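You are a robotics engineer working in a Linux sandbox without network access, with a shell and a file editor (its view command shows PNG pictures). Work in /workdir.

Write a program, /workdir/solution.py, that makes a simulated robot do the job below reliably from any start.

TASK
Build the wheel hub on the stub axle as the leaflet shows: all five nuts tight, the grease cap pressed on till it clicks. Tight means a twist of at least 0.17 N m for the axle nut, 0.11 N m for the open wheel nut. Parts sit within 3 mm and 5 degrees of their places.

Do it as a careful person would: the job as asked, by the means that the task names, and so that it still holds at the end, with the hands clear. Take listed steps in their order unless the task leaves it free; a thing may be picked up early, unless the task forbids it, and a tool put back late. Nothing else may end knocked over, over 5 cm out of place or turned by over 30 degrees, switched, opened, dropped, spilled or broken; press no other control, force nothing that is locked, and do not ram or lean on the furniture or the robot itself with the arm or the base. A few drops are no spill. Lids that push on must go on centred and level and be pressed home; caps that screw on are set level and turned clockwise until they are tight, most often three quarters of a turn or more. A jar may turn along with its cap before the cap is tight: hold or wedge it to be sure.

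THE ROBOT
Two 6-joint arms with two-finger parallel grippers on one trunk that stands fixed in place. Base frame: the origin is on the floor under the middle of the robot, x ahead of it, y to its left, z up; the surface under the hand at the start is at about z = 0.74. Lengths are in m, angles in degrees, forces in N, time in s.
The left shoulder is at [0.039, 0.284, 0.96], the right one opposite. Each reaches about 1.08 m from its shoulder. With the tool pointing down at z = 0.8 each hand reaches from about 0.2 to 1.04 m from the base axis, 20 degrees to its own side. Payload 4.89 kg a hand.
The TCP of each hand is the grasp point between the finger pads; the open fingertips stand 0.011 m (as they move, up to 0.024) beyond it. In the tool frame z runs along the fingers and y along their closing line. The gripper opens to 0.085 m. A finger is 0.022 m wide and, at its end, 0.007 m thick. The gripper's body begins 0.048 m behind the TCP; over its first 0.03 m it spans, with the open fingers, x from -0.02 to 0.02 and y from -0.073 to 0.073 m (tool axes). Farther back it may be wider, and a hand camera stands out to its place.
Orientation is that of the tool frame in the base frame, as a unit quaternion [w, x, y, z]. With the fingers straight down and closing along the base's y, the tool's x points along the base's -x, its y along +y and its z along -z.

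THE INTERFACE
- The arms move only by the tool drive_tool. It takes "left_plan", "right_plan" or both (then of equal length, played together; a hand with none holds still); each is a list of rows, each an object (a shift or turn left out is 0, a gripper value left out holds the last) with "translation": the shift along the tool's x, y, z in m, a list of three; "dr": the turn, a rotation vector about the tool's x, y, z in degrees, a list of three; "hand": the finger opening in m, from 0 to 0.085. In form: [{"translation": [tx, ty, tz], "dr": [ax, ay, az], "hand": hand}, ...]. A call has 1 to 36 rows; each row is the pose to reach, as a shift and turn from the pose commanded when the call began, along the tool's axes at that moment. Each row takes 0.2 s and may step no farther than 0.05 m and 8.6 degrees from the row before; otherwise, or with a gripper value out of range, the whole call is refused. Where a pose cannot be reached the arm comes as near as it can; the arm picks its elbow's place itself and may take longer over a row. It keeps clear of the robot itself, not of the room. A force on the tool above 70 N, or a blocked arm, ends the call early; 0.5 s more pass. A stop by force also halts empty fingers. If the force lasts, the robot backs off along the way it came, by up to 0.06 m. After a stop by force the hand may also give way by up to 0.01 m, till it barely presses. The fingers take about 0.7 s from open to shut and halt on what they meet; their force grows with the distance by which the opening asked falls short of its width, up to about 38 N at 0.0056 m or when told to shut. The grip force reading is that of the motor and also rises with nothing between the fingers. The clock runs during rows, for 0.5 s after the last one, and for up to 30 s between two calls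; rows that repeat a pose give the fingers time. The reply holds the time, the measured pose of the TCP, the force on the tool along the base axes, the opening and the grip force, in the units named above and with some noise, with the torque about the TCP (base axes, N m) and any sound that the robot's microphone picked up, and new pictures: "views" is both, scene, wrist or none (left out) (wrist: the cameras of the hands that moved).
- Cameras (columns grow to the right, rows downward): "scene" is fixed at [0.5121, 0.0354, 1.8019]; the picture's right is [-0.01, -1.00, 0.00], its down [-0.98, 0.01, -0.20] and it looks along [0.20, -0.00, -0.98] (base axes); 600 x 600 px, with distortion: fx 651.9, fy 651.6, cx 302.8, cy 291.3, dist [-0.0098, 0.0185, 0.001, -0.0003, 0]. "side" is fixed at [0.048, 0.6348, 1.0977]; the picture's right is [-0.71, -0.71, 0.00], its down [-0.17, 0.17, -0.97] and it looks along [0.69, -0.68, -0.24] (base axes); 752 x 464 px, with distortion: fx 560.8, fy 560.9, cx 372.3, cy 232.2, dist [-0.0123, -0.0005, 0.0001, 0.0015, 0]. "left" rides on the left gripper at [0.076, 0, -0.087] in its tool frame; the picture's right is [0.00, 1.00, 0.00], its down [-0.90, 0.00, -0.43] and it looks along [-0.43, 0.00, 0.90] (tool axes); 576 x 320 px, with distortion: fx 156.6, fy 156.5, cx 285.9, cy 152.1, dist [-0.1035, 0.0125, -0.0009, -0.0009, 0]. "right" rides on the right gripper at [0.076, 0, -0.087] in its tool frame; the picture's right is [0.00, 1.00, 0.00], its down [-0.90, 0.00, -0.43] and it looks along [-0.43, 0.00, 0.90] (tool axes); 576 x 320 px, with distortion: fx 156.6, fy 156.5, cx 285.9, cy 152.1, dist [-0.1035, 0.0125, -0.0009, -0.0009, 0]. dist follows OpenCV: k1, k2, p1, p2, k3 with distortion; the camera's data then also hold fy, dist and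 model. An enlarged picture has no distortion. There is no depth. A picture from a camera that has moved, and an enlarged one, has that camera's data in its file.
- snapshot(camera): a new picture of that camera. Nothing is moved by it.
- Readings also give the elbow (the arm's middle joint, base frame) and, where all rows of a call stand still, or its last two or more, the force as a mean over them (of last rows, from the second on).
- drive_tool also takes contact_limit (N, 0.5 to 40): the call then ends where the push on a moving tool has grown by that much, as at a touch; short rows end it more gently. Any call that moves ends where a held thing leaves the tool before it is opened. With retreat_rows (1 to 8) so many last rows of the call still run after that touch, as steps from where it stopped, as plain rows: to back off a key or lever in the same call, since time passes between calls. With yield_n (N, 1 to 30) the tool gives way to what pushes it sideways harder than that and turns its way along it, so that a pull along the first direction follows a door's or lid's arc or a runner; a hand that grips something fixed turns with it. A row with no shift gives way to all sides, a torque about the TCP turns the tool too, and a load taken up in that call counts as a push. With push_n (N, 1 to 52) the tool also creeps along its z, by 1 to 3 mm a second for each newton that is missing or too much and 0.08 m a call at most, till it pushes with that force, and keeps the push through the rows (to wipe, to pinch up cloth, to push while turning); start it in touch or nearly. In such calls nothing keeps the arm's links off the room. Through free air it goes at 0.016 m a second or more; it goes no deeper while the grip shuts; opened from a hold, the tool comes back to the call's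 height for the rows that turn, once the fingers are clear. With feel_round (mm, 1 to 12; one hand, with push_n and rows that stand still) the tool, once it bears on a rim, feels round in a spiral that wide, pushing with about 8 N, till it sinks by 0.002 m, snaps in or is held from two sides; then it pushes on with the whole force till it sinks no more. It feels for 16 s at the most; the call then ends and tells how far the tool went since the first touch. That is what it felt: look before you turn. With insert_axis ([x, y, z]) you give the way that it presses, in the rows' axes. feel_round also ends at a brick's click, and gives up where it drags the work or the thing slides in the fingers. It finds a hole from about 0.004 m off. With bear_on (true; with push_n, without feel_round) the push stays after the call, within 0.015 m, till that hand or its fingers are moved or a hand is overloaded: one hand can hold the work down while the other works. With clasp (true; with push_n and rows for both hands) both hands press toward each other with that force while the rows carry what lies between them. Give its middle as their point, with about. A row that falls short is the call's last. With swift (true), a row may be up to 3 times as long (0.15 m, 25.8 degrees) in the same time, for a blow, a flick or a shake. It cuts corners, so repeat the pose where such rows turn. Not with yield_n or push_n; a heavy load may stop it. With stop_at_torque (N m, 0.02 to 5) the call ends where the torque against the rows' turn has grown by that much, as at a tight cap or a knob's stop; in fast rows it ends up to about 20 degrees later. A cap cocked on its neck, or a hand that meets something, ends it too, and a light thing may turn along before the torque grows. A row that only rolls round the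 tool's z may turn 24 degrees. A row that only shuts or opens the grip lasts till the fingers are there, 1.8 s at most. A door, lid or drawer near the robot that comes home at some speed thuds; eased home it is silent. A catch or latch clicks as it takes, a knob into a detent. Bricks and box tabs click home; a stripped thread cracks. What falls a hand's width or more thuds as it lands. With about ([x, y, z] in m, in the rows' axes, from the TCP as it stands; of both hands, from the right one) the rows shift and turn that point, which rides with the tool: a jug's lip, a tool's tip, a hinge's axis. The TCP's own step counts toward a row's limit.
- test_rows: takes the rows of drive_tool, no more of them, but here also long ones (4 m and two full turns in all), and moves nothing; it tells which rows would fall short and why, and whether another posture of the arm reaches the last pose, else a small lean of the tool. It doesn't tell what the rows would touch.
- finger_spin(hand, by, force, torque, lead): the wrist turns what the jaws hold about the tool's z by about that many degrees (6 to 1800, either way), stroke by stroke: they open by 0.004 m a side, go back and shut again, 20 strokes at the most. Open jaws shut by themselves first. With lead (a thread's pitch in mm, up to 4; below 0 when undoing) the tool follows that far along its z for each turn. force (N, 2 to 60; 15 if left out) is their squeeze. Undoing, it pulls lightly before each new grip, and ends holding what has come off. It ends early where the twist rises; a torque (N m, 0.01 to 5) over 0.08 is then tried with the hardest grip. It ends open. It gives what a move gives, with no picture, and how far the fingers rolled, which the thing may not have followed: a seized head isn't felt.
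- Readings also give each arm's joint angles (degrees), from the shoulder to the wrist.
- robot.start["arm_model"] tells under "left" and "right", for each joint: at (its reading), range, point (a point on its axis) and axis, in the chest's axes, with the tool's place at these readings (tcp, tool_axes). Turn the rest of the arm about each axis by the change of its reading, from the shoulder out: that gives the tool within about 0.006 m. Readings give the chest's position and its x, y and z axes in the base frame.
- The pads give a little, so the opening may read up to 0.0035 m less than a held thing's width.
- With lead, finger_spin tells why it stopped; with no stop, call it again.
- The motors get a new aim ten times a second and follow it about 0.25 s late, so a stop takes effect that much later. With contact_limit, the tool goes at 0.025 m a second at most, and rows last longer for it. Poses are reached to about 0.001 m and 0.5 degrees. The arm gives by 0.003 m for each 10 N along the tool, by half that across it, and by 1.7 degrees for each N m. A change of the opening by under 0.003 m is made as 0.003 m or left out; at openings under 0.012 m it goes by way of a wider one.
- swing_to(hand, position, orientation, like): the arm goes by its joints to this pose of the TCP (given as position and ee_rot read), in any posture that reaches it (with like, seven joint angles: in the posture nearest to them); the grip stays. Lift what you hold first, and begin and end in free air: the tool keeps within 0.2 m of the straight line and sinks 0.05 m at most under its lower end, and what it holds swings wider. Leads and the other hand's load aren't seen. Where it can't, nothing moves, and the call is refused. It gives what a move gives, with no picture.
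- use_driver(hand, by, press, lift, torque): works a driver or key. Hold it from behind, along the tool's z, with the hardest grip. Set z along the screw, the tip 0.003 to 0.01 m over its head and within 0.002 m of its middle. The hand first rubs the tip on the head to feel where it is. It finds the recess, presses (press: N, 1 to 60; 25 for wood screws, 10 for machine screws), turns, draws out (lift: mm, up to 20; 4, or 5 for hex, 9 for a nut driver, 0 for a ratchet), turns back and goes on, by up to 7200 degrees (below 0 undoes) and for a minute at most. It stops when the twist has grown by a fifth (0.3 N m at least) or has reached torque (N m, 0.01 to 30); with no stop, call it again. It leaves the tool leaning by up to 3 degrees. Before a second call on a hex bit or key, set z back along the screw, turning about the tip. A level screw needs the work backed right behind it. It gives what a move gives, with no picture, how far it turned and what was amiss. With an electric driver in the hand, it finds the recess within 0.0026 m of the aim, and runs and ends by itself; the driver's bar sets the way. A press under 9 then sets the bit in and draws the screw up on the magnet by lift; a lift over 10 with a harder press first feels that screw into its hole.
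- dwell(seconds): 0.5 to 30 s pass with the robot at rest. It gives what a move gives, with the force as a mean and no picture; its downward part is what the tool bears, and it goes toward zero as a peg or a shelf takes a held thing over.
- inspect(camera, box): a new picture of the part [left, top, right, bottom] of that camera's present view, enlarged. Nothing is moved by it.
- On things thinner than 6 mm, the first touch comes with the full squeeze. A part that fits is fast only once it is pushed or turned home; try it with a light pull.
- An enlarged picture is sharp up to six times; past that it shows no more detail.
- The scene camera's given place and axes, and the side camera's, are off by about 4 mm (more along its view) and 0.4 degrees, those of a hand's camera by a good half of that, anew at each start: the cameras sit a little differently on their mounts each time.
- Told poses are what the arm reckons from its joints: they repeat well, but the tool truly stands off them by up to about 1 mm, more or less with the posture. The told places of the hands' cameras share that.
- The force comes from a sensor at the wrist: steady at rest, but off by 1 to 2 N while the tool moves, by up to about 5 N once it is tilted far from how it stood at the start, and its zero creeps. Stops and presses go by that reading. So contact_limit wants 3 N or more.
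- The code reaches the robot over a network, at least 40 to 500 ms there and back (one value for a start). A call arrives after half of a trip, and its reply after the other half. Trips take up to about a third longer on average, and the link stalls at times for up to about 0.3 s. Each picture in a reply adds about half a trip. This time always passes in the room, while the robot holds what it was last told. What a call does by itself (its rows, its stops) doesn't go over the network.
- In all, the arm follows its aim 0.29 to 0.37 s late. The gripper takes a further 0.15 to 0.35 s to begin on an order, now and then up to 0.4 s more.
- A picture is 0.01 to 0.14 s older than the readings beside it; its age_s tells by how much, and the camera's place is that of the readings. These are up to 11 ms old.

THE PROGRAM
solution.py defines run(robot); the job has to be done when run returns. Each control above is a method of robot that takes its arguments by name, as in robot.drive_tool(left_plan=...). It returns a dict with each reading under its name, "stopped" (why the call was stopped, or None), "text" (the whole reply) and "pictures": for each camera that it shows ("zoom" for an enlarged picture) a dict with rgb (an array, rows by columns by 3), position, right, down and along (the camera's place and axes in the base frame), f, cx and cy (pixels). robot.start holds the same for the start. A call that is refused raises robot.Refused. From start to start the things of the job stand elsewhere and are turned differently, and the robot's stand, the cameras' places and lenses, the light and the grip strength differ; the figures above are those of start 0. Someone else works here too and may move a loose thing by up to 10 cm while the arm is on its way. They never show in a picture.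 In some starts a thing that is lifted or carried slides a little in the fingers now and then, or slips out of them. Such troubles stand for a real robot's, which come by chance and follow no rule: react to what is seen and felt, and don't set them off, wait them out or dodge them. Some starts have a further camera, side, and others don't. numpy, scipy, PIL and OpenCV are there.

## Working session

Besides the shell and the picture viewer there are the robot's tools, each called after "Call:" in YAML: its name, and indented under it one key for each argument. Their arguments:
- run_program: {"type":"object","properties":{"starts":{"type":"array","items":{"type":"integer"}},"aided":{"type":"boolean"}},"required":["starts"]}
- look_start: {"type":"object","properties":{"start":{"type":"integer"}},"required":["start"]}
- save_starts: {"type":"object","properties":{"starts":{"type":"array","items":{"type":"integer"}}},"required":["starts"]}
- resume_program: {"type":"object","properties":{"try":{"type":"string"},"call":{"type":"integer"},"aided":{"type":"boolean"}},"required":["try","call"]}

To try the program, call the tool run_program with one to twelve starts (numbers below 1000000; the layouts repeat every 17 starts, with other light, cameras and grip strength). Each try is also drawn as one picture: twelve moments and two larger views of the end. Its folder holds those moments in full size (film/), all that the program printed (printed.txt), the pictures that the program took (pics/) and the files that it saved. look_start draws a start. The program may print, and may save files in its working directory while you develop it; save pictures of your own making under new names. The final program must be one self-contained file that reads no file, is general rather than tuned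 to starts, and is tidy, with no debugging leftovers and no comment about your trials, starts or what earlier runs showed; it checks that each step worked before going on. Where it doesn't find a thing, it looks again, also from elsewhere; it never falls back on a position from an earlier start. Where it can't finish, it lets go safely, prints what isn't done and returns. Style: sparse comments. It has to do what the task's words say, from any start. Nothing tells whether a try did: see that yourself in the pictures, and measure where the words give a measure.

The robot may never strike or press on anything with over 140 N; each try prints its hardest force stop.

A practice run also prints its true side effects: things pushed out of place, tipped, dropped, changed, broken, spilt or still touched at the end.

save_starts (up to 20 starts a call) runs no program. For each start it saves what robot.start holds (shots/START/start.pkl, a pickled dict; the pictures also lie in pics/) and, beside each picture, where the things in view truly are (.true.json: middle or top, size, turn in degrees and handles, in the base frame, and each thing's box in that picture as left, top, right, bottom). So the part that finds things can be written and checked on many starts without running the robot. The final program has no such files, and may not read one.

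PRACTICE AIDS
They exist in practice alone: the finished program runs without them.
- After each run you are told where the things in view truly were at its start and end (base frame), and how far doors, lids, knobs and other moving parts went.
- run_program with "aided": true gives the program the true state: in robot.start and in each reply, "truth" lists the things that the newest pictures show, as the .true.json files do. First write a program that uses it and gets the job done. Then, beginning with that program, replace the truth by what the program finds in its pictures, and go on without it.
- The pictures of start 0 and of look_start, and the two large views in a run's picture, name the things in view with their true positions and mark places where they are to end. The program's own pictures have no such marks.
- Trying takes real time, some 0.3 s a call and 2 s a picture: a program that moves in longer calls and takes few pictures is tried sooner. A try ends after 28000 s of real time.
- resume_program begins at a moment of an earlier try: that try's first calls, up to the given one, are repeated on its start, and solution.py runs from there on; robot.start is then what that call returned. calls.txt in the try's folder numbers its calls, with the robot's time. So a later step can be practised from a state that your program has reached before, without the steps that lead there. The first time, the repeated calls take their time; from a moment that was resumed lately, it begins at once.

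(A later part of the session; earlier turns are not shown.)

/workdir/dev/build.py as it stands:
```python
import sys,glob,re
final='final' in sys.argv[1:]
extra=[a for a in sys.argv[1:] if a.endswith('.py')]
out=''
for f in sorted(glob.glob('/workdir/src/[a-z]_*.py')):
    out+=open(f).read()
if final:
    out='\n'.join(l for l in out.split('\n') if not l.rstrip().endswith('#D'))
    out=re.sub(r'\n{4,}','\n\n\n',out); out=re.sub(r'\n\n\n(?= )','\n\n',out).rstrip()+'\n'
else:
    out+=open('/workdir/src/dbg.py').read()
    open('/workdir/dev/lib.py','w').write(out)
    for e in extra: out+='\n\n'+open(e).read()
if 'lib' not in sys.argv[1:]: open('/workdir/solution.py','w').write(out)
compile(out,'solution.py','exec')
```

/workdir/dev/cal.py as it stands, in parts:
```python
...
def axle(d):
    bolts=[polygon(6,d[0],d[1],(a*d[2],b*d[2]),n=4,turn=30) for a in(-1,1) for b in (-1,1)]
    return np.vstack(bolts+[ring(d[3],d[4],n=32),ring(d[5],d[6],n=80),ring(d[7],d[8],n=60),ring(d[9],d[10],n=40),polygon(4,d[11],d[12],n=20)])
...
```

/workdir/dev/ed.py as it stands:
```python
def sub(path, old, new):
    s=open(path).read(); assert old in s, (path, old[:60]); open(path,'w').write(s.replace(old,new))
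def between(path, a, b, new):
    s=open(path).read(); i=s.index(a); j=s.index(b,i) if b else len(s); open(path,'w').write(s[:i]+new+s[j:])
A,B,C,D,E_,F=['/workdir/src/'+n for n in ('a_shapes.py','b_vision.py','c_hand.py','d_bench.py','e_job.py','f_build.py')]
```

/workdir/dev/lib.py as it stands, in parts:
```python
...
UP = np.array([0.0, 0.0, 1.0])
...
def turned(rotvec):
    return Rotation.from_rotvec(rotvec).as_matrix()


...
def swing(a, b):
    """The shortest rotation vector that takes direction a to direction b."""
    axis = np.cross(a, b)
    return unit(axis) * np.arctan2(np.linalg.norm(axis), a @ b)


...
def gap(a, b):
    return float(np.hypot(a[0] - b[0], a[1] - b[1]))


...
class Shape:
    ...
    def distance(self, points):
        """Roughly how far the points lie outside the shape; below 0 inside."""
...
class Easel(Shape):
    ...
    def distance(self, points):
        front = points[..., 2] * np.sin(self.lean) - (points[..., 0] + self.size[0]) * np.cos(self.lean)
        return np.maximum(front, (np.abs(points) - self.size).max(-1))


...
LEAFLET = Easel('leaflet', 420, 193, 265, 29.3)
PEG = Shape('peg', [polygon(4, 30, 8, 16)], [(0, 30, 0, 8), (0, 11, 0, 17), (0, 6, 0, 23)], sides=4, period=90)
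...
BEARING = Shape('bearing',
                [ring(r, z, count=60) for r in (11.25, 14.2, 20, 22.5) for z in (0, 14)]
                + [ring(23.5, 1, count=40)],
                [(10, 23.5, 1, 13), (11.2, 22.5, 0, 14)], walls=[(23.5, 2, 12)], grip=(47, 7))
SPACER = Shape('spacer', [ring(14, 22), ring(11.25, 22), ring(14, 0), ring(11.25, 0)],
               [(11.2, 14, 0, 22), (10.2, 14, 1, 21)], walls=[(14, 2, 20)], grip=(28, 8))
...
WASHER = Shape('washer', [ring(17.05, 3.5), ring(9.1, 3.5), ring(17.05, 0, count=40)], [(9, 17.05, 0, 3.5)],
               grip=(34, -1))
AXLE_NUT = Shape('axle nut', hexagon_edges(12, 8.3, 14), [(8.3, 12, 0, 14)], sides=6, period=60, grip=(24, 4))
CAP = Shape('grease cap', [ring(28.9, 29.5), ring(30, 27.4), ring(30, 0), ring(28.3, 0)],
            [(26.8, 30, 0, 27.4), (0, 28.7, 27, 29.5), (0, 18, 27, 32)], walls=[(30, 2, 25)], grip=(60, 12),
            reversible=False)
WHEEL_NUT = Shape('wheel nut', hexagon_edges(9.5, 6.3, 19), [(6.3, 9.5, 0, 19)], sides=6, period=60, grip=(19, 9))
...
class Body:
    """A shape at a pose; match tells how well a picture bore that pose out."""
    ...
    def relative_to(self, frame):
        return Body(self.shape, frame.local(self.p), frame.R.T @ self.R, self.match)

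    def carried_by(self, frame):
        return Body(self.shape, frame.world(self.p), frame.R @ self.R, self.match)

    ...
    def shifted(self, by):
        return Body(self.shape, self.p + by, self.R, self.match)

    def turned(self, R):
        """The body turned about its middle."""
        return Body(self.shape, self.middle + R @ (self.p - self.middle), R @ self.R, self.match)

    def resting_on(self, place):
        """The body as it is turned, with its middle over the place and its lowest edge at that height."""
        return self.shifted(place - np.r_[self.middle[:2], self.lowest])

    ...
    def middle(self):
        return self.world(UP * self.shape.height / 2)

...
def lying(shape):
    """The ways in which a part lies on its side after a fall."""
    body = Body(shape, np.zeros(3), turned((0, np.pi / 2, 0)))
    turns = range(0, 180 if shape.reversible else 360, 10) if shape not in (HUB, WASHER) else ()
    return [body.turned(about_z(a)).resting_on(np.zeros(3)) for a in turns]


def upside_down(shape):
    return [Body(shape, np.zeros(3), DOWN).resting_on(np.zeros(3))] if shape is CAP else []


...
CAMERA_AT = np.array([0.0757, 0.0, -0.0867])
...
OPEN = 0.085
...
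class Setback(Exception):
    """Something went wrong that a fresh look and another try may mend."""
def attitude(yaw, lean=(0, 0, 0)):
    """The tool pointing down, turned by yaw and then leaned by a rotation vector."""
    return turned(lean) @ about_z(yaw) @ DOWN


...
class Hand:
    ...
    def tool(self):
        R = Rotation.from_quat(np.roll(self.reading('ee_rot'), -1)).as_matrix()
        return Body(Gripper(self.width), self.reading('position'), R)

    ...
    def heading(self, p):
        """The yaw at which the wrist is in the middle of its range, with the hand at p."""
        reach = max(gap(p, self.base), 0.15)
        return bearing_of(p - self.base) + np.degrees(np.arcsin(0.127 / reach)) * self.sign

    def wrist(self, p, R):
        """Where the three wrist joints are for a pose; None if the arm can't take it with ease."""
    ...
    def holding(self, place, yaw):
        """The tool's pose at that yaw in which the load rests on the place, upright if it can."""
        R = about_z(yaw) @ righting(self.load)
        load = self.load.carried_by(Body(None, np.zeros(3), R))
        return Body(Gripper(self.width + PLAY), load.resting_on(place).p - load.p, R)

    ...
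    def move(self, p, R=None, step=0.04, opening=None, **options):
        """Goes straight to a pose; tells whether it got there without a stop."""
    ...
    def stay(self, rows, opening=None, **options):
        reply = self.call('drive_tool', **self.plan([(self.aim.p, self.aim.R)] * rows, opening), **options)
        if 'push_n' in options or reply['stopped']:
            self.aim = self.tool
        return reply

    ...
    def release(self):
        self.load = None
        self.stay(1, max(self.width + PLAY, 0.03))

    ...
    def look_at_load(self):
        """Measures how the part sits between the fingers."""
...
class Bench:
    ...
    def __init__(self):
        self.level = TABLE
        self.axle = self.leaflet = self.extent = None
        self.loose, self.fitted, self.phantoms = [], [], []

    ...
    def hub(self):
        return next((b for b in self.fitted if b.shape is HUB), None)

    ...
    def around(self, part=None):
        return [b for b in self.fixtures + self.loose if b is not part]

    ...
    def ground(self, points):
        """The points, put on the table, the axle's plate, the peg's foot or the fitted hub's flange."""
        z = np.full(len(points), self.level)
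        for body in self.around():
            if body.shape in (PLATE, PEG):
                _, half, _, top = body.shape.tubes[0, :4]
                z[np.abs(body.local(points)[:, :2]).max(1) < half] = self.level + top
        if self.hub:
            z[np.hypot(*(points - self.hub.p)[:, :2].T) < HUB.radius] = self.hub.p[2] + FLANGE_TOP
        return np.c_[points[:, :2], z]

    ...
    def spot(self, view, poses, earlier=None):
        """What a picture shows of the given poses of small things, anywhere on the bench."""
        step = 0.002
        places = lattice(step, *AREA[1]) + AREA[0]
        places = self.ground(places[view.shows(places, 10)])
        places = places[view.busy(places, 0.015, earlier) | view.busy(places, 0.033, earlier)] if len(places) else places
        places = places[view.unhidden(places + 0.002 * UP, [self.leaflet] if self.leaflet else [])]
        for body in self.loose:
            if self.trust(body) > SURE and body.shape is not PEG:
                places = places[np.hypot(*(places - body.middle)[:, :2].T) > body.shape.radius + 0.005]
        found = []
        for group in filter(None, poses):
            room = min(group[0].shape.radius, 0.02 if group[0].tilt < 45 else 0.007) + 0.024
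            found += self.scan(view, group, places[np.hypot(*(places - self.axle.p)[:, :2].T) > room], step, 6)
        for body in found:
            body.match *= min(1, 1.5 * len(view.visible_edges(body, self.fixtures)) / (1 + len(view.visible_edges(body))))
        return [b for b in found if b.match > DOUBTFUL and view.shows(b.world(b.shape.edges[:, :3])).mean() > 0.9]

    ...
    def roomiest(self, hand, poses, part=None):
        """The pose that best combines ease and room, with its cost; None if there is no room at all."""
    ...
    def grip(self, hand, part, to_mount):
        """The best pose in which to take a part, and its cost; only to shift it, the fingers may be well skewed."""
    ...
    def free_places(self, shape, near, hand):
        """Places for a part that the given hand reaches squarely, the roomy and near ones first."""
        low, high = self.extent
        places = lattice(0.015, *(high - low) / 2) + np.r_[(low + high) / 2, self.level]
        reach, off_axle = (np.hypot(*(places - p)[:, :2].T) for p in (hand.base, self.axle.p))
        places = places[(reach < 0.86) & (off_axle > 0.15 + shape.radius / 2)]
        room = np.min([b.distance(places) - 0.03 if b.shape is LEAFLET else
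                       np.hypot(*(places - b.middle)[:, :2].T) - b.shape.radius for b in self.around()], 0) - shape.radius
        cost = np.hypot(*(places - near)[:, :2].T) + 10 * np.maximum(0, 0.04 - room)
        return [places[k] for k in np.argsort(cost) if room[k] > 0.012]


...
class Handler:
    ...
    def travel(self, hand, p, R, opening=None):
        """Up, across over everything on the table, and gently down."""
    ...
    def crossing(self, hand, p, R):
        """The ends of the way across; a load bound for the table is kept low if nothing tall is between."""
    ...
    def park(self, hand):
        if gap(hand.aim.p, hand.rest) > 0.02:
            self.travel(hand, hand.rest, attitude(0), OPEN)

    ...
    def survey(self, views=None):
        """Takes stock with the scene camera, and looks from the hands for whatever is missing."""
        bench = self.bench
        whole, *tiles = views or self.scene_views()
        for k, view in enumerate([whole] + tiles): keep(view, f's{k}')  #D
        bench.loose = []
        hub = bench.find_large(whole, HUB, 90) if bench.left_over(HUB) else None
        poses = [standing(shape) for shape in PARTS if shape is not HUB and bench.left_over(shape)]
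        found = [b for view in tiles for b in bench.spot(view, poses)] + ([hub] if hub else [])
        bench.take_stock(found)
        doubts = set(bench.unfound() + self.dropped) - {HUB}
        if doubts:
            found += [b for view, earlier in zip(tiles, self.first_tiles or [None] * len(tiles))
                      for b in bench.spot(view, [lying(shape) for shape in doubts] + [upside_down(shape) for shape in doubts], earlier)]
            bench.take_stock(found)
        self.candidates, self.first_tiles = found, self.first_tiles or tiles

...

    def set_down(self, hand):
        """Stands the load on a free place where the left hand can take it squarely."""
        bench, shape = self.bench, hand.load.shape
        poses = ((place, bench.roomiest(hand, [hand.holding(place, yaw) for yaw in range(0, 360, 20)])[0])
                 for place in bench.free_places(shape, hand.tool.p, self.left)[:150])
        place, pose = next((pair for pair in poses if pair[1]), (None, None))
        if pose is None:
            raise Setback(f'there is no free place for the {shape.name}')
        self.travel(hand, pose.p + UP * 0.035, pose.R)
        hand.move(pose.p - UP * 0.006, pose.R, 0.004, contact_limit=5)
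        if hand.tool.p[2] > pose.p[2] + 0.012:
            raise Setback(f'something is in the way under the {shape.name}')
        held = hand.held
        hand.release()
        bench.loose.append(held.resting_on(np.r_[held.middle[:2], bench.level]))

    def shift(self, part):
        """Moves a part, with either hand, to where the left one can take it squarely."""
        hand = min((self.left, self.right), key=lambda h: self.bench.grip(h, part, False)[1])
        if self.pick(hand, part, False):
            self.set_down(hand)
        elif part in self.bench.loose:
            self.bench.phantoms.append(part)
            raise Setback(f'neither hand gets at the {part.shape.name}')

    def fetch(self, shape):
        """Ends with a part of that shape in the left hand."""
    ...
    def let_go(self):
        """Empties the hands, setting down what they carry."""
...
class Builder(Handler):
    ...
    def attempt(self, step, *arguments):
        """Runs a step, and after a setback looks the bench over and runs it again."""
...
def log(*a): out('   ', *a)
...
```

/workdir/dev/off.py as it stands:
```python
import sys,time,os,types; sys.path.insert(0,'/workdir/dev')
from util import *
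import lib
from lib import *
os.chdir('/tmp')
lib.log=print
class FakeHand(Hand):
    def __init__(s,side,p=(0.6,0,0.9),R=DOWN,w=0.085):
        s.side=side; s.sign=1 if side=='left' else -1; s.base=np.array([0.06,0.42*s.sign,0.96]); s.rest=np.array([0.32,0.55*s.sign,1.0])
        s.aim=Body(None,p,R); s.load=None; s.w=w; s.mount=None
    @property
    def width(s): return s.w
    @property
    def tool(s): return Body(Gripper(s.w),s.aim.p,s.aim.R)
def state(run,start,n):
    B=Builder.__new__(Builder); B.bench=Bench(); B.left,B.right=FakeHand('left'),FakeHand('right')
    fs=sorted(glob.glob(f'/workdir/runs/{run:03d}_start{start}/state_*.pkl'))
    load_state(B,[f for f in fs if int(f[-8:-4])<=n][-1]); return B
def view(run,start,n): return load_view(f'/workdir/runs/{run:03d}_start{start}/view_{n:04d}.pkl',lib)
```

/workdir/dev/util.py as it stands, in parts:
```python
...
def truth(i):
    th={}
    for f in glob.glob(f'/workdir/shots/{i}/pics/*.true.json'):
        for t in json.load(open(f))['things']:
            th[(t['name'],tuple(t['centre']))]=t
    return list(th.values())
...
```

```bash
cd /workdir && python3 - <<'E'
import sys; sys.path.insert(0,'dev')
from ed import *
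between(E_,"    def set_down(","    def shift(",'''    def set_down(self, hand):
        """Stands the load on a free place where the left hand can take it squarely."""
        bench, shape = self.bench, hand.load.shape
        for place in bench.free_places(shape, hand.tool.p, self.left)[:150]:
            pose = bench.roomiest(hand, [hand.holding(place, yaw) for yaw in range(0, 360, 20)])[0]
            if pose:
                bench.blocked.append(place)
                self.travel(hand, pose.p + UP * 0.035, pose.R)
                hand.move(pose.p - UP * 0.006, pose.R, 0.004, contact_limit=5)
                if hand.tool.p[2] > pose.p[2] + 0.012:
                    raise Setback(f'something is in the way under the {shape.name}')
                bench.blocked.pop()
                break
        else:
            hand.move(hand.aim.p + UP * (bench.level - hand.held.lowest - 0.006), step=0.004, contact_limit=5)
        held = hand.held
        hand.release()
        settled = held.turned(turned(swing(held.axis, UP))) if held.tilt < 30 else held
        bench.loose.append(settled.resting_on(np.r_[held.middle[:2], bench.level]))

''')
sub(D,"self.loose, self.fitted, self.phantoms = [], [], []","self.loose, self.fitted, self.phantoms, self.blocked = [], [], [], []")
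between(D,"        room = np.min([b.distance(places)","        cost = np.hypot(*(places - near)",'''        rooms = [b.distance(places) - 0.03 if b.shape is LEAFLET else gap(places, b.middle) - b.shape.radius
                 for b in self.around()] + [gap(places, p) - 0.05 for p in self.blocked]
        room = np.min(rooms, 0) - shape.radius
''')
sub(A,"    return float(np.hypot(a[0] - b[0], a[1] - b[1]))","    \"\"\"The level distance between points.\"\"\"\n    return np.linalg.norm((a - b)[..., :2], axis=-1)")
sub(D,"cost = np.hypot(*(places - near)[:, :2].T)","cost = gap(places, near)")
sub(D,'''        reach, off_axle = (np.hypot(*(places - p)[:, :2].T) for p in (hand.base, self.axle.p))
        places = places[(reach < 0.86) & (off_axle > 0.15 + shape.radius / 2)]''','''        places = places[(gap(places, hand.base) < 0.86) & (gap(places, self.axle.p) > 0.15 + shape.radius / 2)]''')
sub(D,"np.hypot(*(points - self.hub.p)[:, :2].T)","gap(points, self.hub.p)")
sub(D,"np.hypot(*(places - body.middle)[:, :2].T)","gap(places, body.middle)")
sub(D,"np.hypot(*(places - self.axle.p)[:, :2].T)","gap(places, self.axle.p)")
sub(E_,"        bench.loose = []\n","        bench.loose, bench.blocked = [], []\n")
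E
grep -n "gap(" src/*.py | grep -v "def gap" | cut -c1-170; head -12 runs/015_start40/calls.txt; python3 -c "
import pickle;print(pickle.load(open('/workdir/runs/012_start17/truth.pkl','rb'))[0])"
```

```text
src/c_hand.py:71:        reach = max(gap(p, self.base), 0.15)
src/d_bench.py:62:            z[gap(points, self.hub.p) < HUB.radius] = self.hub.p[2] + FLANGE_TOP
src/d_bench.py:93:                places = places[gap(places, body.middle) > body.shape.radius + 0.005]
src/d_bench.py:97:            found += self.scan(view, group, places[gap(places, self.axle.p) > room], step, 6)
src/d_bench.py:104:        return body.match - 0.25 * sum(b.shape is body.shape and gap(b.middle, body.middle) < 0.012 for b in self.phantoms)
src/d_bench.py:112:            apart = all(gap(b.middle, body.middle) > 0.7 * max(min(b.shape.radius, 0.035), body.shape.radius) + 0.006
src/d_bench.py:119:                          if b.shape is WASHER and gap(b.p, peg.p) < 0.012 else b for b in self.loose]
src/d_bench.py:187:        places = places[(gap(places, hand.base) < 0.86) & (gap(places, self.axle.p) > 0.15 + shape.radius / 2)]
src/d_bench.py:188:        rooms = [b.distance(places) - 0.03 if b.shape is LEAFLET else gap(places, b.middle) - b.shape.radius
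src/d_bench.py:189:                 for b in self.around()] + [gap(places, p) - 0.05 for p in self.blocked]
src/d_bench.py:191:        cost = gap(places, near) + 10 * np.maximum(0, 0.04 - room)
src/e_job.py:22:        if gap(start, end) < 0.003 and np.linalg.norm(rotvec_of(R.T @ hand.aim.R)) < 0.05:
src/e_job.py:56:        if gap(hand.aim.p, hand.rest) > 0.02:
src/e_job.py:226:                             key=lambda pair: (bench.trust(pair[1]) < SURE, pair[0], gap(pair[1].p, self.left.base)))
src/f_build.py:39:        return seen if seen.match > 0.65 and gap(seen.p, seat.p) < margin + 0.002 else None
src/f_build.py:108:            if part.shape not in (HUB, PEG, WASHER) and gap(part.p, bench.axle.p) < 0.122 + part.shape.radius:
1 0.1 s inspect
2 0.4 s inspect
3 3.5 s drive_tool
4 7.0 s drive_tool
5 7.1 s inspect
6 7.4 s inspect
7 7.7 s inspect
8 8.0 s inspect
9 8.2 s inspect
10 8.5 s inspect
11 8.7 s inspect
12 9.0 s inspect
{'name': 'sealed bearing', 'centre': [0.645, -0.131, 0.747], 'size': [0.047, 0.046, 0.014], 'yaw': -77.0, 'tilt': 0, 'foot_top_z': [0.74, 0.754]}
```

```bash
cd /workdir && cat > dev/x_drop.py <<'E'
def hook(B, steps):
    def truth_of(shape):
        names = {'bearing':'sealed bearing','spacer':'spacer tube','hub':'wheel hub','washer':'thrust washer','axle nut':'axle nut','grease cap':'grease cap','wheel nut':'open wheel nut'}
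        t = B.left.robot.snapshot(camera='scene')['truth']
        t = t['things'] if isinstance(t, dict) else t
        return [(x['centre'], x.get('tilt')) for x in t if x['name'] == names[shape.name]]
    def drops(again):
        rng = np.random.default_rng(int(B.bench.axle.p[0] * 1e7) % 1000)
        shapes = [CAP, SPACER, WHEEL_NUT, WASHER, AXLE_NUT, BEARING]
        for k in rng.permutation(6)[:5]:
            shape = shapes[k]
            log('##### drop', shape.name)
            try:
                B.attempt(lambda again: B.fetch(shape))
                h = B.left
                places = B.bench.free_places(shape, B.bench.axle.p + (-0.02, -0.2, 0), h)
                place = places[rng.integers(min(len(places), 8))]
                yaw = h.heading(place) + rng.uniform(-40, 40)
                R = attitude(yaw) @ turned((0, np.radians(rng.uniform(35, 65)) * SIGN, 0))
                if h.wrist(place + UP * 0.15, R) is None: R = attitude(yaw)
                B.travel(h, place + UP * 0.17, R)
                h.move(place + UP * rng.uniform(0.07, 0.11), R)
                h.load = None; h.stay(3, OPEN); h.stay(10)
                B.park(h)
                log('##### dropped at', place * 1000, 'truth', truth_of(shape))
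                first = [True]
                def recover(again):
                    if first.pop() if first else False: raise Setback('dropped on purpose')
                    B.fetch(shape)
                    pose = h.holding(np.r_[h.tool.p[:2], B.bench.level + 0.07], h.heading(h.tool.p))
                    B.travel(h, pose.p, pose.R); h.look_at_load()
                    B.set_down(h)
                others = [b for b in B.bench.loose if b.shape is shape]
                keep_fitted = list(B.bench.fitted)
                def only_dropped(again):
                    if again:
                        B.bench.loose = [b for b in B.bench.loose if not (b.shape is shape and any(gap(b.p, o.p) < 0.012 for o in others))] + [Body(PEG, o.p) for o in others if gap(o.p, place) > 1]
                    recover(again)
                B.attempt(only_dropped)
                B.park(h); log('##### recovered', shape.name, truth_of(shape)); print('recovered', shape.name)
                B.survey()
            except Setback as e:
                log('##### FAILED', shape.name, e, truth_of(shape)); print('FAILED', shape.name, e)
                B.let_go(); B.survey()
    return steps[:1] + [('drops', drops)]
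E
cat > /tmp/t4.py <<'E'
import sys; sys.path.insert(0,'/workdir/dev')
from off import *
for s in (1,-1): print(s,(attitude(0)@turned((0,s*0.7,0)))@CAMERA_AT)
B=state(15,33,326); h=B.right; h.w=0.0221; h.aim=Body(None,[.7195,-.2855,.7668],attitude(88.2,np.radians([-45,1.6,0])))
pl=B.bench.free_places(WHEEL_NUT,h.tool.p,B.left)
pose=B.bench.roomiest(h,[h.holding(pl[0],yaw) for yaw in range(0,360,20)]); print(pose, h.load.carried_by(pose[0])); print(B.crossing(h,pose[0].p+UP*.035,pose[0].R))
t=time.time()
B=state(15,40,341)
for b in (upside_down(CAP)[0].shifted([.658,-.046,.7385]), lying(CAP)[3].shifted([.658,-.046,.7385]), lying(SPACER)[3].shifted([.658,-.046,.7385]),lying(BEARING)[8].shifted([.658,-.046,.7385])):
  for h in (B.left,B.right):
    g,c=B.bench.grip(h,b,False); h.load=b.relative_to(g); h.w=b.shape.width
    pl=B.bench.free_places(b.shape,g.p,B.left)
    pose=B.bench.roomiest(h,[h.holding(pl[0],yaw) for yaw in range(0,360,20)])[0]
    print(b.shape.name,h.side,g,round(c),'->',pose,round(h.load.carried_by(pose).tilt),f'{time.time()-t:.1f}s')
E
python3 dev/build.py lib; python3 /tmp/t4.py
```

```text
1 [-0.    0.    0.12]
-1 [-0.11  0.    0.02]
(<tool [ 684.8 -129.2  763.2] yaw -160.0 lean [ 12.2 -33.9] m 0.00>, np.float64(37.53396832000275)) <wheel nut [ 698.6 -124.2  741.1] yaw 19.8 lean [-3.6  9.9] m 0.85>
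(array([ 0.72, -0.29,  0.82]), array([ 0.68, -0.13,  0.82]))
grease cap left <tool [653.1 -44.2 763.4] yaw 160.0 lean [-12.3 -33.8] m 0.00> 127 -> <tool [659.5 -56.2 773.5] yaw 80.0 lean [53.2 -9.4] m 0.00> 90 0.1s
grease cap right <tool [653.1 -47.8 763.4] yaw -160.0 lean [ 12.3 -33.8] m 0.00> 126 -> <tool [669.4 -50.5 773.5] yaw 160.0 lean [18.5 50.7] m 0.00> 90 0.2s
grease cap left <tool [662.5 -43.4 774.4] yaw 30.0 lean [-18.   31.2] m 0.00> 43 -> <tool [660.  -53.3 759.5] yaw 80.0 lean [53.2 -9.4] m 0.00> 0 0.2s
grease cap right <tool [662.5 -43.4 774.4] yaw -150.0 lean [-18.   31.2] m 0.00> 57 -> <tool [657.3 -48.8 769.5] yaw -160.0 lean [ 12.3 -33.8] m 0.00> 18 0.2s
spacer left <tool [651.  -50.  767.3] yaw -150.0 lean [ 18.  -31.2] m 0.00> 38 -> <tool [653.7 -60.3 757.3] yaw 60.0 lean [ 46.8 -27. ] m 0.00> 0 0.3s
spacer right <tool [651.  -50.  767.3] yaw -150.0 lean [ 18.  -31.2] m 0.00> 37 -> <tool [672.4 -57.  757.3] yaw 140.0 lean [34.7 41.4] m 0.00> 0 0.3s
bearing left <tool [659.2 -39.4 769.9] yaw 80.0 lean [-35.5   6.3] m 0.00> 40 -> <tool [659.7 -40.3 751.9] yaw 80.0 lean [53.2 -9.4] m 0.00> 0 0.3s
bearing right <tool [656.8 -52.6 769.9] yaw -100.0 lean [35.5 -6.3] m 0.00> 39 -> <tool [659.7 -39.7 751.9] yaw -80.0 lean [-53.2  -9.4] m 0.00> 0 0.4s
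```

```bash
cd /workdir && python3 - <<'E'
import sys; sys.path.insert(0,'dev')
from ed import *
f='dev/x_drop.py'
sub(f," * SIGN","")
between(f,"                keep_fitted","                    recover(again)",'''                def only_dropped(again):
                    import copy
                    for b in B.bench.loose:
                        if b.shape is shape and any(gap(b.p, o.p) < 0.012 for o in others): b.shape = copy.copy(shape)
''')
E
python3 dev/build.py dev/x_drop.py
```

```text
(no output)
```

Call:
run_program:
  starts: [0,1,2,3,4,5,6,7,8,9,10,11]
  aided: true

```text
start 0: the program ran to its end; ended at 853 s after 345 calls; force stops 0; side effects: none; picture: runs/016_start0/film.png
truly, at the start (base frame, m): sealed bearing middle [0.645, -0.131, 0.747], turned -77.0 degrees; sealed bearing middle [0.553, -0.16, 0.747], turned 85.0 degrees; spacer tube middle [0.641, -0.058, 0.751], turned 158.0 degrees; wheel hub middle [0.659, 0.341, 0.766], turned -17.0 degrees; thrust washer middle [0.675, -0.215, 0.759], turned -114.0 degrees; axle nut middle [0.764, -0.02, 0.747], turned -126.0 degrees; grease cap middle [0.857, -0.003, 0.756], turned 91.0 degrees; open wheel nut middle [0.732, -0.076, 0.749], turned 72.0 degrees; open wheel nut middle [0.793, 0.194, 0.749], turned -164.0 degrees; open wheel nut middle [0.651, 0.006, 0.749], turned -173.0 degrees; open wheel nut middle [0.774, -0.18, 0.749], turned 67.0 degrees; washer peg middle [0.675, -0.215, 0.751], turned -114.0 degrees
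truly, at the end (base frame, m): 
setback: dropped on purpose
recovered bearing
setback: dropped on purpose
recovered axle nut
setback: the grease cap is not where it was seen
setback: dropped on purpose
recovered grease cap
setback: dropped on purpose
recovered spacer
setback: dropped on purpose
recovered washer

start 1: the program ran to its end; ended at 1327 s after 453 calls; force stops 0; side effects: none; picture: runs/016_start1/film.png
truly, at the start (base frame, m): sealed bearing middle [0.912, 0.01, 0.747], turned 24.0 degrees; sealed bearing middle [0.714, -0.118, 0.747], turned -31.0 degrees; spacer tube middle [0.738, 0.166, 0.751], turned -47.0 degrees; wheel hub middle [0.866, 0.425, 0.766], turned 151.0 degrees; thrust washer middle [0.721, -0.26, 0.759], turned -78.0 degrees; axle nut middle [0.78, -0.006, 0.747], turned 125.0 degrees; grease cap middle [0.659, 0.041, 0.756], turned -9.0 degrees; open wheel nut middle [0.826, 0.275, 0.749], turned -155.0 degrees; open wheel nut middle [0.683, 0.196, 0.749], turned -5.0 degrees; open wheel nut middle [0.881, -0.118, 0.749], turned 7.0 degrees; open wheel nut middle [0.806, -0.116, 0.749], turned -9.0 degrees; washer peg middle [0.721, -0.26, 0.751], turned -78.0 degrees
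truly, at the end (base frame, m): sealed bearing middle [0.912, 0.01, 0.747], turned 24.0 degrees; sealed bearing middle [0.726, -0.112, 0.747], turned -29.0 degrees; spacer tube middle [0.77, -0.049, 0.754], turned -29.0 degrees; wheel hub middle [0.866, 0.425, 0.766], turned 151.0 degrees; thrust washer middle [0.651, -0.172, 0.742], turned -86.0 degrees; axle nut middle [0.666, 0.127, 0.747], turned 130.0 degrees; grease cap middle [0.659, 0.041, 0.756], turned -9.0 degrees; open wheel nut middle [0.681, -0.053, 0.749], turned -170.0 degrees; open wheel nut middle [0.683, 0.196, 0.749], turned -5.0 degrees; open wheel nut middle [0.881, -0.118, 0.749], turned 7.0 degrees; open wheel nut middle [0.806, -0.116, 0.749], turned -9.0 degrees
setback: dropped on purpose
recovered wheel nut
setback: dropped on purpose
setback: the spacer is not where it was seen
setback: the spacer is not where it was seen
setback: the spacer is not where it was seen
setback: the spacer is not where it was seen
setback: the spacer is not where it was seen
setback: the spacer is not where it was seen
FAILED spacer the spacer is not where it was seen
setback: dropped on purpose
recovered washer
setback: something is in the way at the axle nut
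setback: dropped on purpose
setback: neither hand gets at the axle nut
setback: the axle nut is not where it was seen
recovered axle nut
setback: dropped on purpose
recovered bearing

start 2: the program ran to its end; ended at 849 s after 334 calls; force stops 0; side effects: none; picture: runs/016_start2/film.png
truly, at the start (base frame, m): sealed bearing middle [0.928, 0.181, 0.747], turned -179.0 degrees; sealed bearing middle [0.698, 0.003, 0.747], turned -154.0 degrees; spacer tube middle [0.619, 0.144, 0.751], turned 158.0 degrees; wheel hub middle [0.821, 0.406, 0.766], turned -109.0 degrees; thrust washer middle [0.716, -0.088, 0.759], turned -70.0 degrees; axle nut middle [0.921, 0.1, 0.747], turned -87.0 degrees; grease cap middle [0.848, -0.037, 0.756], turned -107.0 degrees; open wheel nut middle [0.694, 0.249, 0.749], turned 129.0 degrees; open wheel nut middle [0.936, -0.184, 0.749], turned -29.0 degrees; open wheel nut middle [0.729, -0.206, 0.749], turned -121.0 degrees; open wheel nut middle [0.838, -0.152, 0.749], turned 177.0 degrees; washer peg middle [0.716, -0.088, 0.751], turned -70.0 degrees
truly, at the end (base frame, m): sealed bearing middle [0.928, 0.181, 0.747], turned -179.0 degrees; sealed bearing middle [0.694, 0.31, 0.747], turned -124.0 degrees; spacer tube middle [0.608, 0.115, 0.751], turned 154.0 degrees; wheel hub middle [0.821, 0.406, 0.766], turned -109.0 degrees; thrust washer middle [0.716, -0.088, 0.759], turned -70.0 degrees; axle nut middle [0.903, 0.266, 0.747], turned -93.0 degrees; grease cap middle [0.784, -0.02, 0.756], turned -108.0 degrees; open wheel nut middle [0.695, -0.155, 0.749], turned 70.0 degrees; open wheel nut middle [0.936, -0.184, 0.749], turned -29.0 degrees; open wheel nut middle [0.729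, -0.206, 0.749], turned -121.0 degrees; open wheel nut middle [0.838, -0.152, 0.749], turned 177.0 degrees
setback: the spacer is not where it was seen
FAILED spacer the spacer slipped out of the fingers
setback: dropped on purpose
recovered grease cap
FAILED axle nut the axle nut slipped out of the fingers
setback: dropped on purpose
recovered wheel nut
setback: dropped on purpose
recovered bearing

start 3: the program ran to its end; ended at 666 s after 358 calls; force stops 0; side effects: none; picture: runs/016_start3/film.png
truly, at the start (base frame, m): sealed bearing middle [0.843, 0.19, 0.747], turned -146.0 degrees; sealed bearing middle [0.601, 0.021, 0.747], turned -19.0 degrees; spacer tube middle [0.695, 0.095, 0.751], turned -20.0 degrees; wheel hub middle [0.724, 0.459, 0.766], turned 153.0 degrees; thrust washer middle [0.716, -0.181, 0.759], turned -109.0 degrees; axle nut middle [0.585, -0.08, 0.747], turned -141.0 degrees; grease cap middle [0.781, 0.054, 0.756], turned -54.0 degrees; open wheel nut middle [0.554, -0.162, 0.749], turned 158.0 degrees; open wheel nut middle [0.584, 0.222, 0.749], turned -111.0 degrees; open wheel nut middle [0.85, -0.049, 0.749], turned -67.0 degrees; open wheel nut middle [0.747, -0.107, 0.749], turned 170.0 degrees; washer peg middle [0.716, -0.181, 0.751], turned -109.0 degrees
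truly, at the end (base frame, m): sealed bearing middle [0.672, -0.085, 0.747], turned -176.0 degrees; sealed bearing middle [0.601, 0.021, 0.747], turned -19.0 degrees; spacer tube middle [0.628, -0.161, 0.751], turned -28.0 degrees; wheel hub middle [0.724, 0.459, 0.766], turned 153.0 degrees; thrust washer middle [0.689, 0.004, 0.742], turned -88.0 degrees; axle nut middle [0.585, -0.08, 0.747], turned -141.0 degrees; grease cap middle [0.793, 0.049, 0.756], turned -56.0 degrees; open wheel nut middle [0.554, -0.162, 0.749], turned 158.0 degrees; open wheel nut middle [0.764, -0.041, 0.749], turned -110.0 degrees; open wheel nut middle [0.85, -0.049, 0.749], turned -67.0 degrees; open wheel nut middle [0.747, -0.107, 0.749], turned 170.0 degrees
setback: dropped on purpose
recovered washer
setback: dropped on purpose
recovered wheel nut
setback: dropped on purpose
recovered bearing
setback: dropped on purpose
recovered spacer
setback: dropped on purpose
recovered grease cap

start 4: the program ran to its end; ended at 708 s after 328 calls; force stops 0; side effects: none; picture: runs/016_start4/film.png
truly, at the start (base frame, m): sealed bearing middle [0.784, 0.072, 0.747], turned 154.0 degrees; sealed bearing middle [0.781, -0.136, 0.747], turned 26.0 degrees; spacer tube middle [0.696, -0.314, 0.751], turned 90.0 degrees; wheel hub middle [0.641, 0.377, 0.766], turned -52.0 degrees; thrust washer middle [0.565, -0.291, 0.759], turned -68.0 degrees; axle nut middle [0.76, -0.295, 0.747], turned -22.0 degrees; grease cap middle [0.562, -0.035, 0.756], turned 156.0 degrees; open wheel nut middle [0.849, -0.203, 0.749], turned 78.0 degrees; open wheel nut middle [0.694, -0.053, 0.749], turned -48.0 degrees; open wheel nut middle [0.771, -0.008, 0.749],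 turned -51.0 degrees; open wheel nut middle [0.949, -0.223, 0.749], turned -37.0 degrees; washer peg middle [0.565, -0.291, 0.751], turned -68.0 degrees
truly, at the end (base frame, m): sealed bearing middle [0.559, -0.179, 0.747], turned 87.0 degrees; sealed bearing middle [0.781, -0.136, 0.747], turned 26.0 degrees; spacer tube middle [0.559, -0.105, 0.751], turned 54.0 degrees; wheel hub middle [0.641, 0.377, 0.766], turned -52.0 degrees; thrust washer middle [0.755, -0.06, 0.742], turned 12.0 degrees; axle nut middle [0.76, -0.295, 0.747], turned -22.0 degrees; grease cap middle [0.65, -0.134, 0.756], turned 124.0 degrees; open wheel nut middle [0.849, -0.203, 0.749], turned 78.0 degrees; open wheel nut middle [0.694, -0.053, 0.749], turned -48.0 degrees; open wheel nut middle [0.59, -0.059, 0.749], turned -130.0 degrees; open wheel nut middle [0.949, -0.223, 0.749], turned -37.0 degrees; washer peg middle [0.565, -0.291, 0.751], turned -68.0 degrees
setback: dropped on purpose
recovered grease cap
setback: dropped on purpose
recovered wheel nut
setback: dropped on purpose
recovered bearing
setback: dropped on purpose
recovered washer
setback: dropped on purpose
recovered spacer

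start 5: the program ran to its end; ended at 1301 s after 593 calls; force stops 0; side effects: axle cap on the floor; picture: runs/016_start5/film.png
truly, at the start (base frame, m): sealed bearing middle [0.816, 0.014, 0.747], turned 54.0 degrees; sealed bearing middle [0.586, 0.214, 0.747], turned -115.0 degrees; spacer tube middle [0.576, 0.037, 0.751], turned -177.0 degrees; wheel hub middle [0.8, 0.366, 0.766], turned 125.0 degrees; thrust washer middle [0.591, -0.136, 0.759], turned -62.0 degrees; axle nut middle [0.924, 0.01, 0.747], turned -130.0 degrees; grease cap middle [0.894, -0.193, 0.756], turned -36.0 degrees; open wheel nut middle [0.723, -0.001, 0.749], turned 23.0 degrees; open wheel nut middle [0.596, -0.06, 0.749], turned 7.0 degrees; open wheel nut middle [0.928, -0.085, 0.749], turned 162.0 degrees; open wheel nut middle [0.771, -0.299, 0.749], turned -147.0 degrees; washer peg middle [0.591, -0.136, 0.751], turned -62.0 degrees
truly, at the end (base frame, m): 
FAILED spacer the spacer slipped out of the fingers
setback: the bearing is not where it was seen
setback: dropped on purpose
recovered bearing
setback: dropped on purpose
setback: the axle nut slipped out of the fingers
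recovered axle nut
setback: dropped on purpose
recovered washer
setback: dropped on purpose
setback: the grease cap is not where it was seen
setback: the grease cap is not where it was seen
setback: the grease cap is not where it was seen
setback: the grease cap is not where it was seen
setback: the grease cap is not where it was seen
setback: the grease cap is not where it was seen
FAILED grease cap the grease cap is not where it was seen

start 6: the program ran to its end; ended at 1477 s after 839 calls; force stops 0; side effects: none; picture: runs/016_start6/film.png
truly, at the start (base frame, m): sealed bearing middle [0.668, 0.014, 0.747], turned 1.0 degrees; sealed bearing middle [0.785, -0.069, 0.747], turned -174.0 degrees; spacer tube middle [0.935, 0.234, 0.751], turned -112.0 degrees; wheel hub middle [0.728, 0.318, 0.766], turned -158.0 degrees; thrust washer middle [0.676, -0.171, 0.759], turned -70.0 degrees; axle nut middle [0.847, -0.026, 0.747], turned -108.0 degrees; grease cap middle [0.919, -0.1, 0.756], turned 97.0 degrees; open wheel nut middle [0.985, 0.041, 0.749], turned 129.0 degrees; open wheel nut middle [0.88, 0.038, 0.749], turned -22.0 degrees; open wheel nut middle [0.92, 0.011, 0.749], turned 15.0 degrees; open wheel nut middle [0.701, 0.153, 0.749], turned -168.0 degrees; washer peg middle [0.676, -0.171, 0.751], turned -70.0 degrees
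truly, at the end (base frame, m): sealed bearing middle [0.668, 0.014, 0.747], turned 1.0 degrees; sealed bearing middle [0.785, -0.069, 0.747], turned -174.0 degrees; spacer tube middle [0.68, 0.073, 0.751], turned -105.0 degrees; wheel hub middle [0.728, 0.318, 0.766], turned -158.0 degrees; thrust washer middle [0.695, -0.062, 0.742], turned 2.0 degrees; axle nut middle [0.755, -0.002, 0.747], turned -50.0 degrees; grease cap middle [0.921, -0.11, 0.756], turned 93.0 degrees; open wheel nut middle [0.985, 0.041, 0.749], turned 129.0 degrees; open wheel nut middle [0.88, 0.038, 0.749], turned -22.0 degrees; open wheel nut middle [0.92, 0.011, 0.749], turned 15.0 degrees; open wheel nut middle [0.725, -0.108, 0.749], turned 130.0 degrees
setback: dropped on purpose
recovered washer
setback: dropped on purpose
recovered axle nut
setback: no grease cap is at hand
setback: no grease cap is at hand
setback: no grease cap is at hand
setback: no grease cap is at hand
setback: no grease cap is at hand
setback: no grease cap is at hand
setback: no grease cap is at hand
FAILED grease cap no grease cap is at hand
setback: dropped on purpose
recovered wheel nut
setback: dropped on purpose
recovered spacer

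start 7: the program ran to its end; ended at 1230 s after 594 calls; force stops 0; side effects: axle bearing0 on the floor; axle cap on the floor; picture: runs/016_start7/film.png
truly, at the start (base frame, m): sealed bearing middle [0.815, 0.211, 0.747], turned 76.0 degrees; sealed bearing middle [0.748, -0.088, 0.747], turned 128.0 degrees; spacer tube middle [0.712, -0.222, 0.751], turned 111.0 degrees; wheel hub middle [0.65, 0.344, 0.766], turned 88.0 degrees; thrust washer middle [0.613, -0.275, 0.759], turned -101.0 degrees; axle nut middle [0.854, 0.052, 0.747], turned -109.0 degrees; grease cap middle [0.926, -0.259, 0.756], turned 87.0 degrees; open wheel nut middle [0.747, 0.196, 0.749], turned 72.0 degrees; open wheel nut middle [0.548, -0.065, 0.749], turned 148.0 degrees; open wheel nut middle [0.587, -0.018, 0.749], turned 59.0 degrees; open wheel nut middle [0.621, -0.171, 0.749], turned 29.0 degrees; washer peg middle [0.613, -0.275, 0.751], turned -101.0 degrees
truly, at the end (base frame, m): sealed bearing middle [0.923, 0.102, 0.007], turned 87.0 degrees; sealed bearing middle [0.751, -0.086, 0.747], turned 137.0 degrees; spacer tube middle [0.662, -0.101, 0.751], turned 90.0 degrees; wheel hub middle [0.65, 0.344, 0.766], turned 88.0 degrees; thrust washer middle [0.613, -0.275, 0.759], turned -101.0 degrees; axle nut middle [0.557, -0.131, 0.747], turned 170.0 degrees; grease cap middle [0.261, 0.19, 0.016], turned 102.0 degrees; open wheel nut middle [0.747, 0.196, 0.749], turned 72.0 degrees; open wheel nut middle [0.548, -0.065, 0.749], turned 148.0 degrees; open wheel nut middle [0.632, -0.041, 0.749], turned 70.0 degrees; open wheel nut middle [0.621, -0.171, 0.749], turned 29.0 degrees
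setback: dropped on purpose
recovered spacer
setback: dropped on purpose
recovered axle nut
setback: dropped on purpose
setback: the grease cap is not where it was seen
setback: the grease cap is not where it was seen
setback: the grease cap is not where it was seen
setback: the grease cap is not where it was seen
setback: the grease cap is not where it was seen
setback: the grease cap is not where it was seen
FAILED grease cap the grease cap is not where it was seen
setback: dropped on purpose
recovered bearing
setback: dropped on purpose
recovered wheel nut

start 8: the program ran to its end; ended at 828 s after 423 calls; force stops 0; side effects: none; picture: runs/016_start8/film.png
truly, at the start (base frame, m): sealed bearing middle [0.653, -0.013, 0.747], turned 37.0 degrees; sealed bearing middle [0.923, 0.186, 0.747], turned 43.0 degrees; spacer tube middle [0.864, 0.075, 0.751], turned 177.0 degrees; wheel hub middle [0.725, 0.403, 0.766], turned -78.0 degrees; thrust washer middle [0.673, -0.112, 0.759], turned -99.0 degrees; axle nut middle [0.761, 0.058, 0.747], turned 5.0 degrees; grease cap middle [0.945, -0.17, 0.756], turned 33.0 degrees; open wheel nut middle [1.008, 0.214, 0.749], turned 87.0 degrees; open wheel nut middle [0.775, 0.139, 0.749], turned -130.0 degrees; open wheel nut middle [0.927, 0.313, 0.749], turned 153.0 degrees; open wheel nut middle [0.977, 0.105, 0.749], turned 46.0 degrees; washer peg middle [0.673, -0.112, 0.751], turned -99.0 degrees
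truly, at the end (base frame, m): sealed bearing middle [0.653, -0.013, 0.747], turned 37.0 degrees; sealed bearing middle [0.923, 0.186, 0.747], turned 43.0 degrees; spacer tube middle [0.77, -0.02, 0.751], turned 67.0 degrees; wheel hub middle [0.725, 0.403, 0.766], turned -78.0 degrees; thrust washer middle [0.83, 0.04, 0.742], turned -136.0 degrees; axle nut middle [0.71, 0.04, 0.747], turned 130.0 degrees; grease cap middle [0.665, 0.116, 0.756], turned 39.0 degrees; open wheel nut middle [1.008, 0.214, 0.749], turned 87.0 degrees; open wheel nut middle [0.775, 0.139, 0.749], turned -130.0 degrees; open wheel nut middle [0.77, 0.07, 0.749], turned 130.0 degrees; open wheel nut middle [0.977, 0.105, 0.749], turned 46.0 degrees
setback: dropped on purpose
setback: the spacer is not where it was seen
recovered spacer
setback: dropped on purpose
recovered washer
setback: dropped on purpose
recovered axle nut
setback: dropped on purpose
recovered grease cap
setback: dropped on purpose
recovered wheel nut

start 9: the program ran to its end; ended at 1908 s after 870 calls; force stops 0; side effects: none; picture: runs/016_start9/film.png
truly, at the start (base frame, m): sealed bearing middle [0.651, -0.113, 0.747], turned -54.0 degrees; sealed bearing middle [0.729, -0.059, 0.747], turned -85.0 degrees; spacer tube middle [0.828, 0.056, 0.751], turned -89.0 degrees; wheel hub middle [0.685, 0.317, 0.766], turned 175.0 degrees; thrust washer middle [0.748, -0.144, 0.759], turned -94.0 degrees; axle nut middle [0.62, 0.187, 0.747], turned 118.0 degrees; grease cap middle [0.815, -0.063, 0.756], turned 174.0 degrees; open wheel nut middle [0.61, 0.075, 0.749], turned -161.0 degrees; open wheel nut middle [0.613, 0.128, 0.749], turned -143.0 degrees; open wheel nut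 middle [0.764, -0.278, 0.749], turned 92.0 degrees; open wheel nut middle [0.628, -0.193, 0.749], turned -43.0 degrees; washer peg middle [0.748, -0.144, 0.751], turned -94.0 degrees
truly, at the end (base frame, m): sealed bearing middle [0.643, -0.117, 0.747], turned -53.0 degrees; sealed bearing middle [0.729, -0.059, 0.747], turned -85.0 degrees; spacer tube middle [0.823, 0.288, 0.751], turned -80.0 degrees; wheel hub middle [0.685, 0.317, 0.766], turned 175.0 degrees; thrust washer middle [0.613, -0.027, 0.742], turned -26.0 degrees; axle nut middle [0.62, 0.187, 0.747], turned 118.0 degrees; grease cap middle [0.816, -0.059, 0.756], turned 180.0 degrees; open wheel nut middle [0.61, 0.075, 0.749], turned -161.0 degrees; open wheel nut middle [0.658, -0.057, 0.749], turned 150.0 degrees; open wheel nut middle [0.764, -0.278, 0.749], turned 92.0 degrees; open wheel nut middle [0.628, -0.193, 0.749], turned -43.0 degrees
setback: dropped on purpose
recovered washer
setback: dropped on purpose
recovered bearing
setback: dropped on purpose
recovered wheel nut
setback: the fingers did not close squarely on the spacer
setback: dropped on purpose
recovered spacer
setback: no grease cap is at hand
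setback: no grease cap is at hand
setback: no grease cap is at hand
setback: no grease cap is at hand
setback: no grease cap is at hand
setback: no grease cap is at hand
setback: no grease cap is at hand
FAILED grease cap no grease cap is at hand

start 10: the program did not end by itself; ended at 84 s after 57 calls; force stops 0; side effects: none; picture: runs/016_start10/film.png
truly, at the start (base frame, m): sealed bearing middle [0.899, -0.13, 0.747], turned 52.0 degrees; sealed bearing middle [0.791, 0.081, 0.747], turned -62.0 degrees; spacer tube middle [0.606, 0.304, 0.751], turned -5.0 degrees; wheel hub middle [0.796, 0.452, 0.766], turned -175.0 degrees; thrust washer middle [0.573, -0.133, 0.759], turned -128.0 degrees; axle nut middle [0.662, 0.011, 0.747], turned -158.0 degrees; grease cap middle [0.981, -0.013, 0.756], turned 20.0 degrees; open wheel nut middle [0.566, 0.239, 0.749], turned 55.0 degrees; open wheel nut middle [0.63, 0.117, 0.749], turned -103.0 degrees; open wheel nut middle [0.674, 0.076, 0.749], turned -21.0 degrees; open wheel nut middle [0.671, -0.087, 0.749], turned 63.0 degrees; washer peg middle [0.573, -0.133, 0.751], turned -128.0 degrees
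truly, at the end (base frame, m): sealed bearing middle [0.899, -0.13, 0.747], turned 52.0 degrees; sealed bearing middle [0.791, 0.081, 0.747], turned -62.0 degrees; spacer tube middle [0.782, -0.02, 0.751], turned -141.0 degrees; wheel hub middle [0.796, 0.452, 0.766], turned -175.0 degrees; thrust washer middle [0.573, -0.133, 0.759], turned -128.0 degrees; axle nut middle [0.662, 0.011, 0.747], turned -158.0 degrees; grease cap middle [0.981, -0.013, 0.756], turned 20.0 degrees; open wheel nut middle [0.566, 0.239, 0.749], turned 55.0 degrees; open wheel nut middle [0.63, 0.117, 0.749], turned -103.0 degrees; open wheel nut middle [0.674, 0.076, 0.749], turned -21.0 degrees; open wheel nut middle [0.671, -0.087, 0.749], turned 63.0 degrees
setback: dropped on purpose

start 11: the program ran to its end; ended at 994 s after 387 calls; force stops 0; side effects: none; picture: runs/016_start11/film.png
truly, at the start (base frame, m): sealed bearing middle [0.838, -0.256, 0.747], turned 176.0 degrees; sealed bearing middle [0.654, 0.043, 0.747], turned -109.0 degrees; spacer tube middle [1.025, -0.146, 0.751], turned 54.0 degrees; wheel hub middle [0.817, 0.223, 0.766], turned 65.0 degrees; thrust washer middle [0.657, -0.28, 0.759], turned -122.0 degrees; axle nut middle [0.717, -0.126, 0.747], turned 104.0 degrees; grease cap middle [0.676, -0.033, 0.756], turned 88.0 degrees; open wheel nut middle [0.808, -0.051, 0.749], turned -108.0 degrees; open wheel nut middle [0.89, -0.12, 0.749], turned 41.0 degrees; open wheel nut middle [0.901, -0.221, 0.749], turned 12.0 degrees; open wheel nut middle [0.589, -0.211, 0.749], turned -97.0 degrees; washer peg middle [0.657, -0.28, 0.751], turned -122.0 degrees
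truly, at the end (base frame, m): 
setback: dropped on purpose
recovered washer
setback: dropped on purpose
recovered wheel nut
setback: dropped on purpose
recovered grease cap
setback: dropped on purpose
recovered spacer
setback: dropped on purpose
recovered axle nut
```

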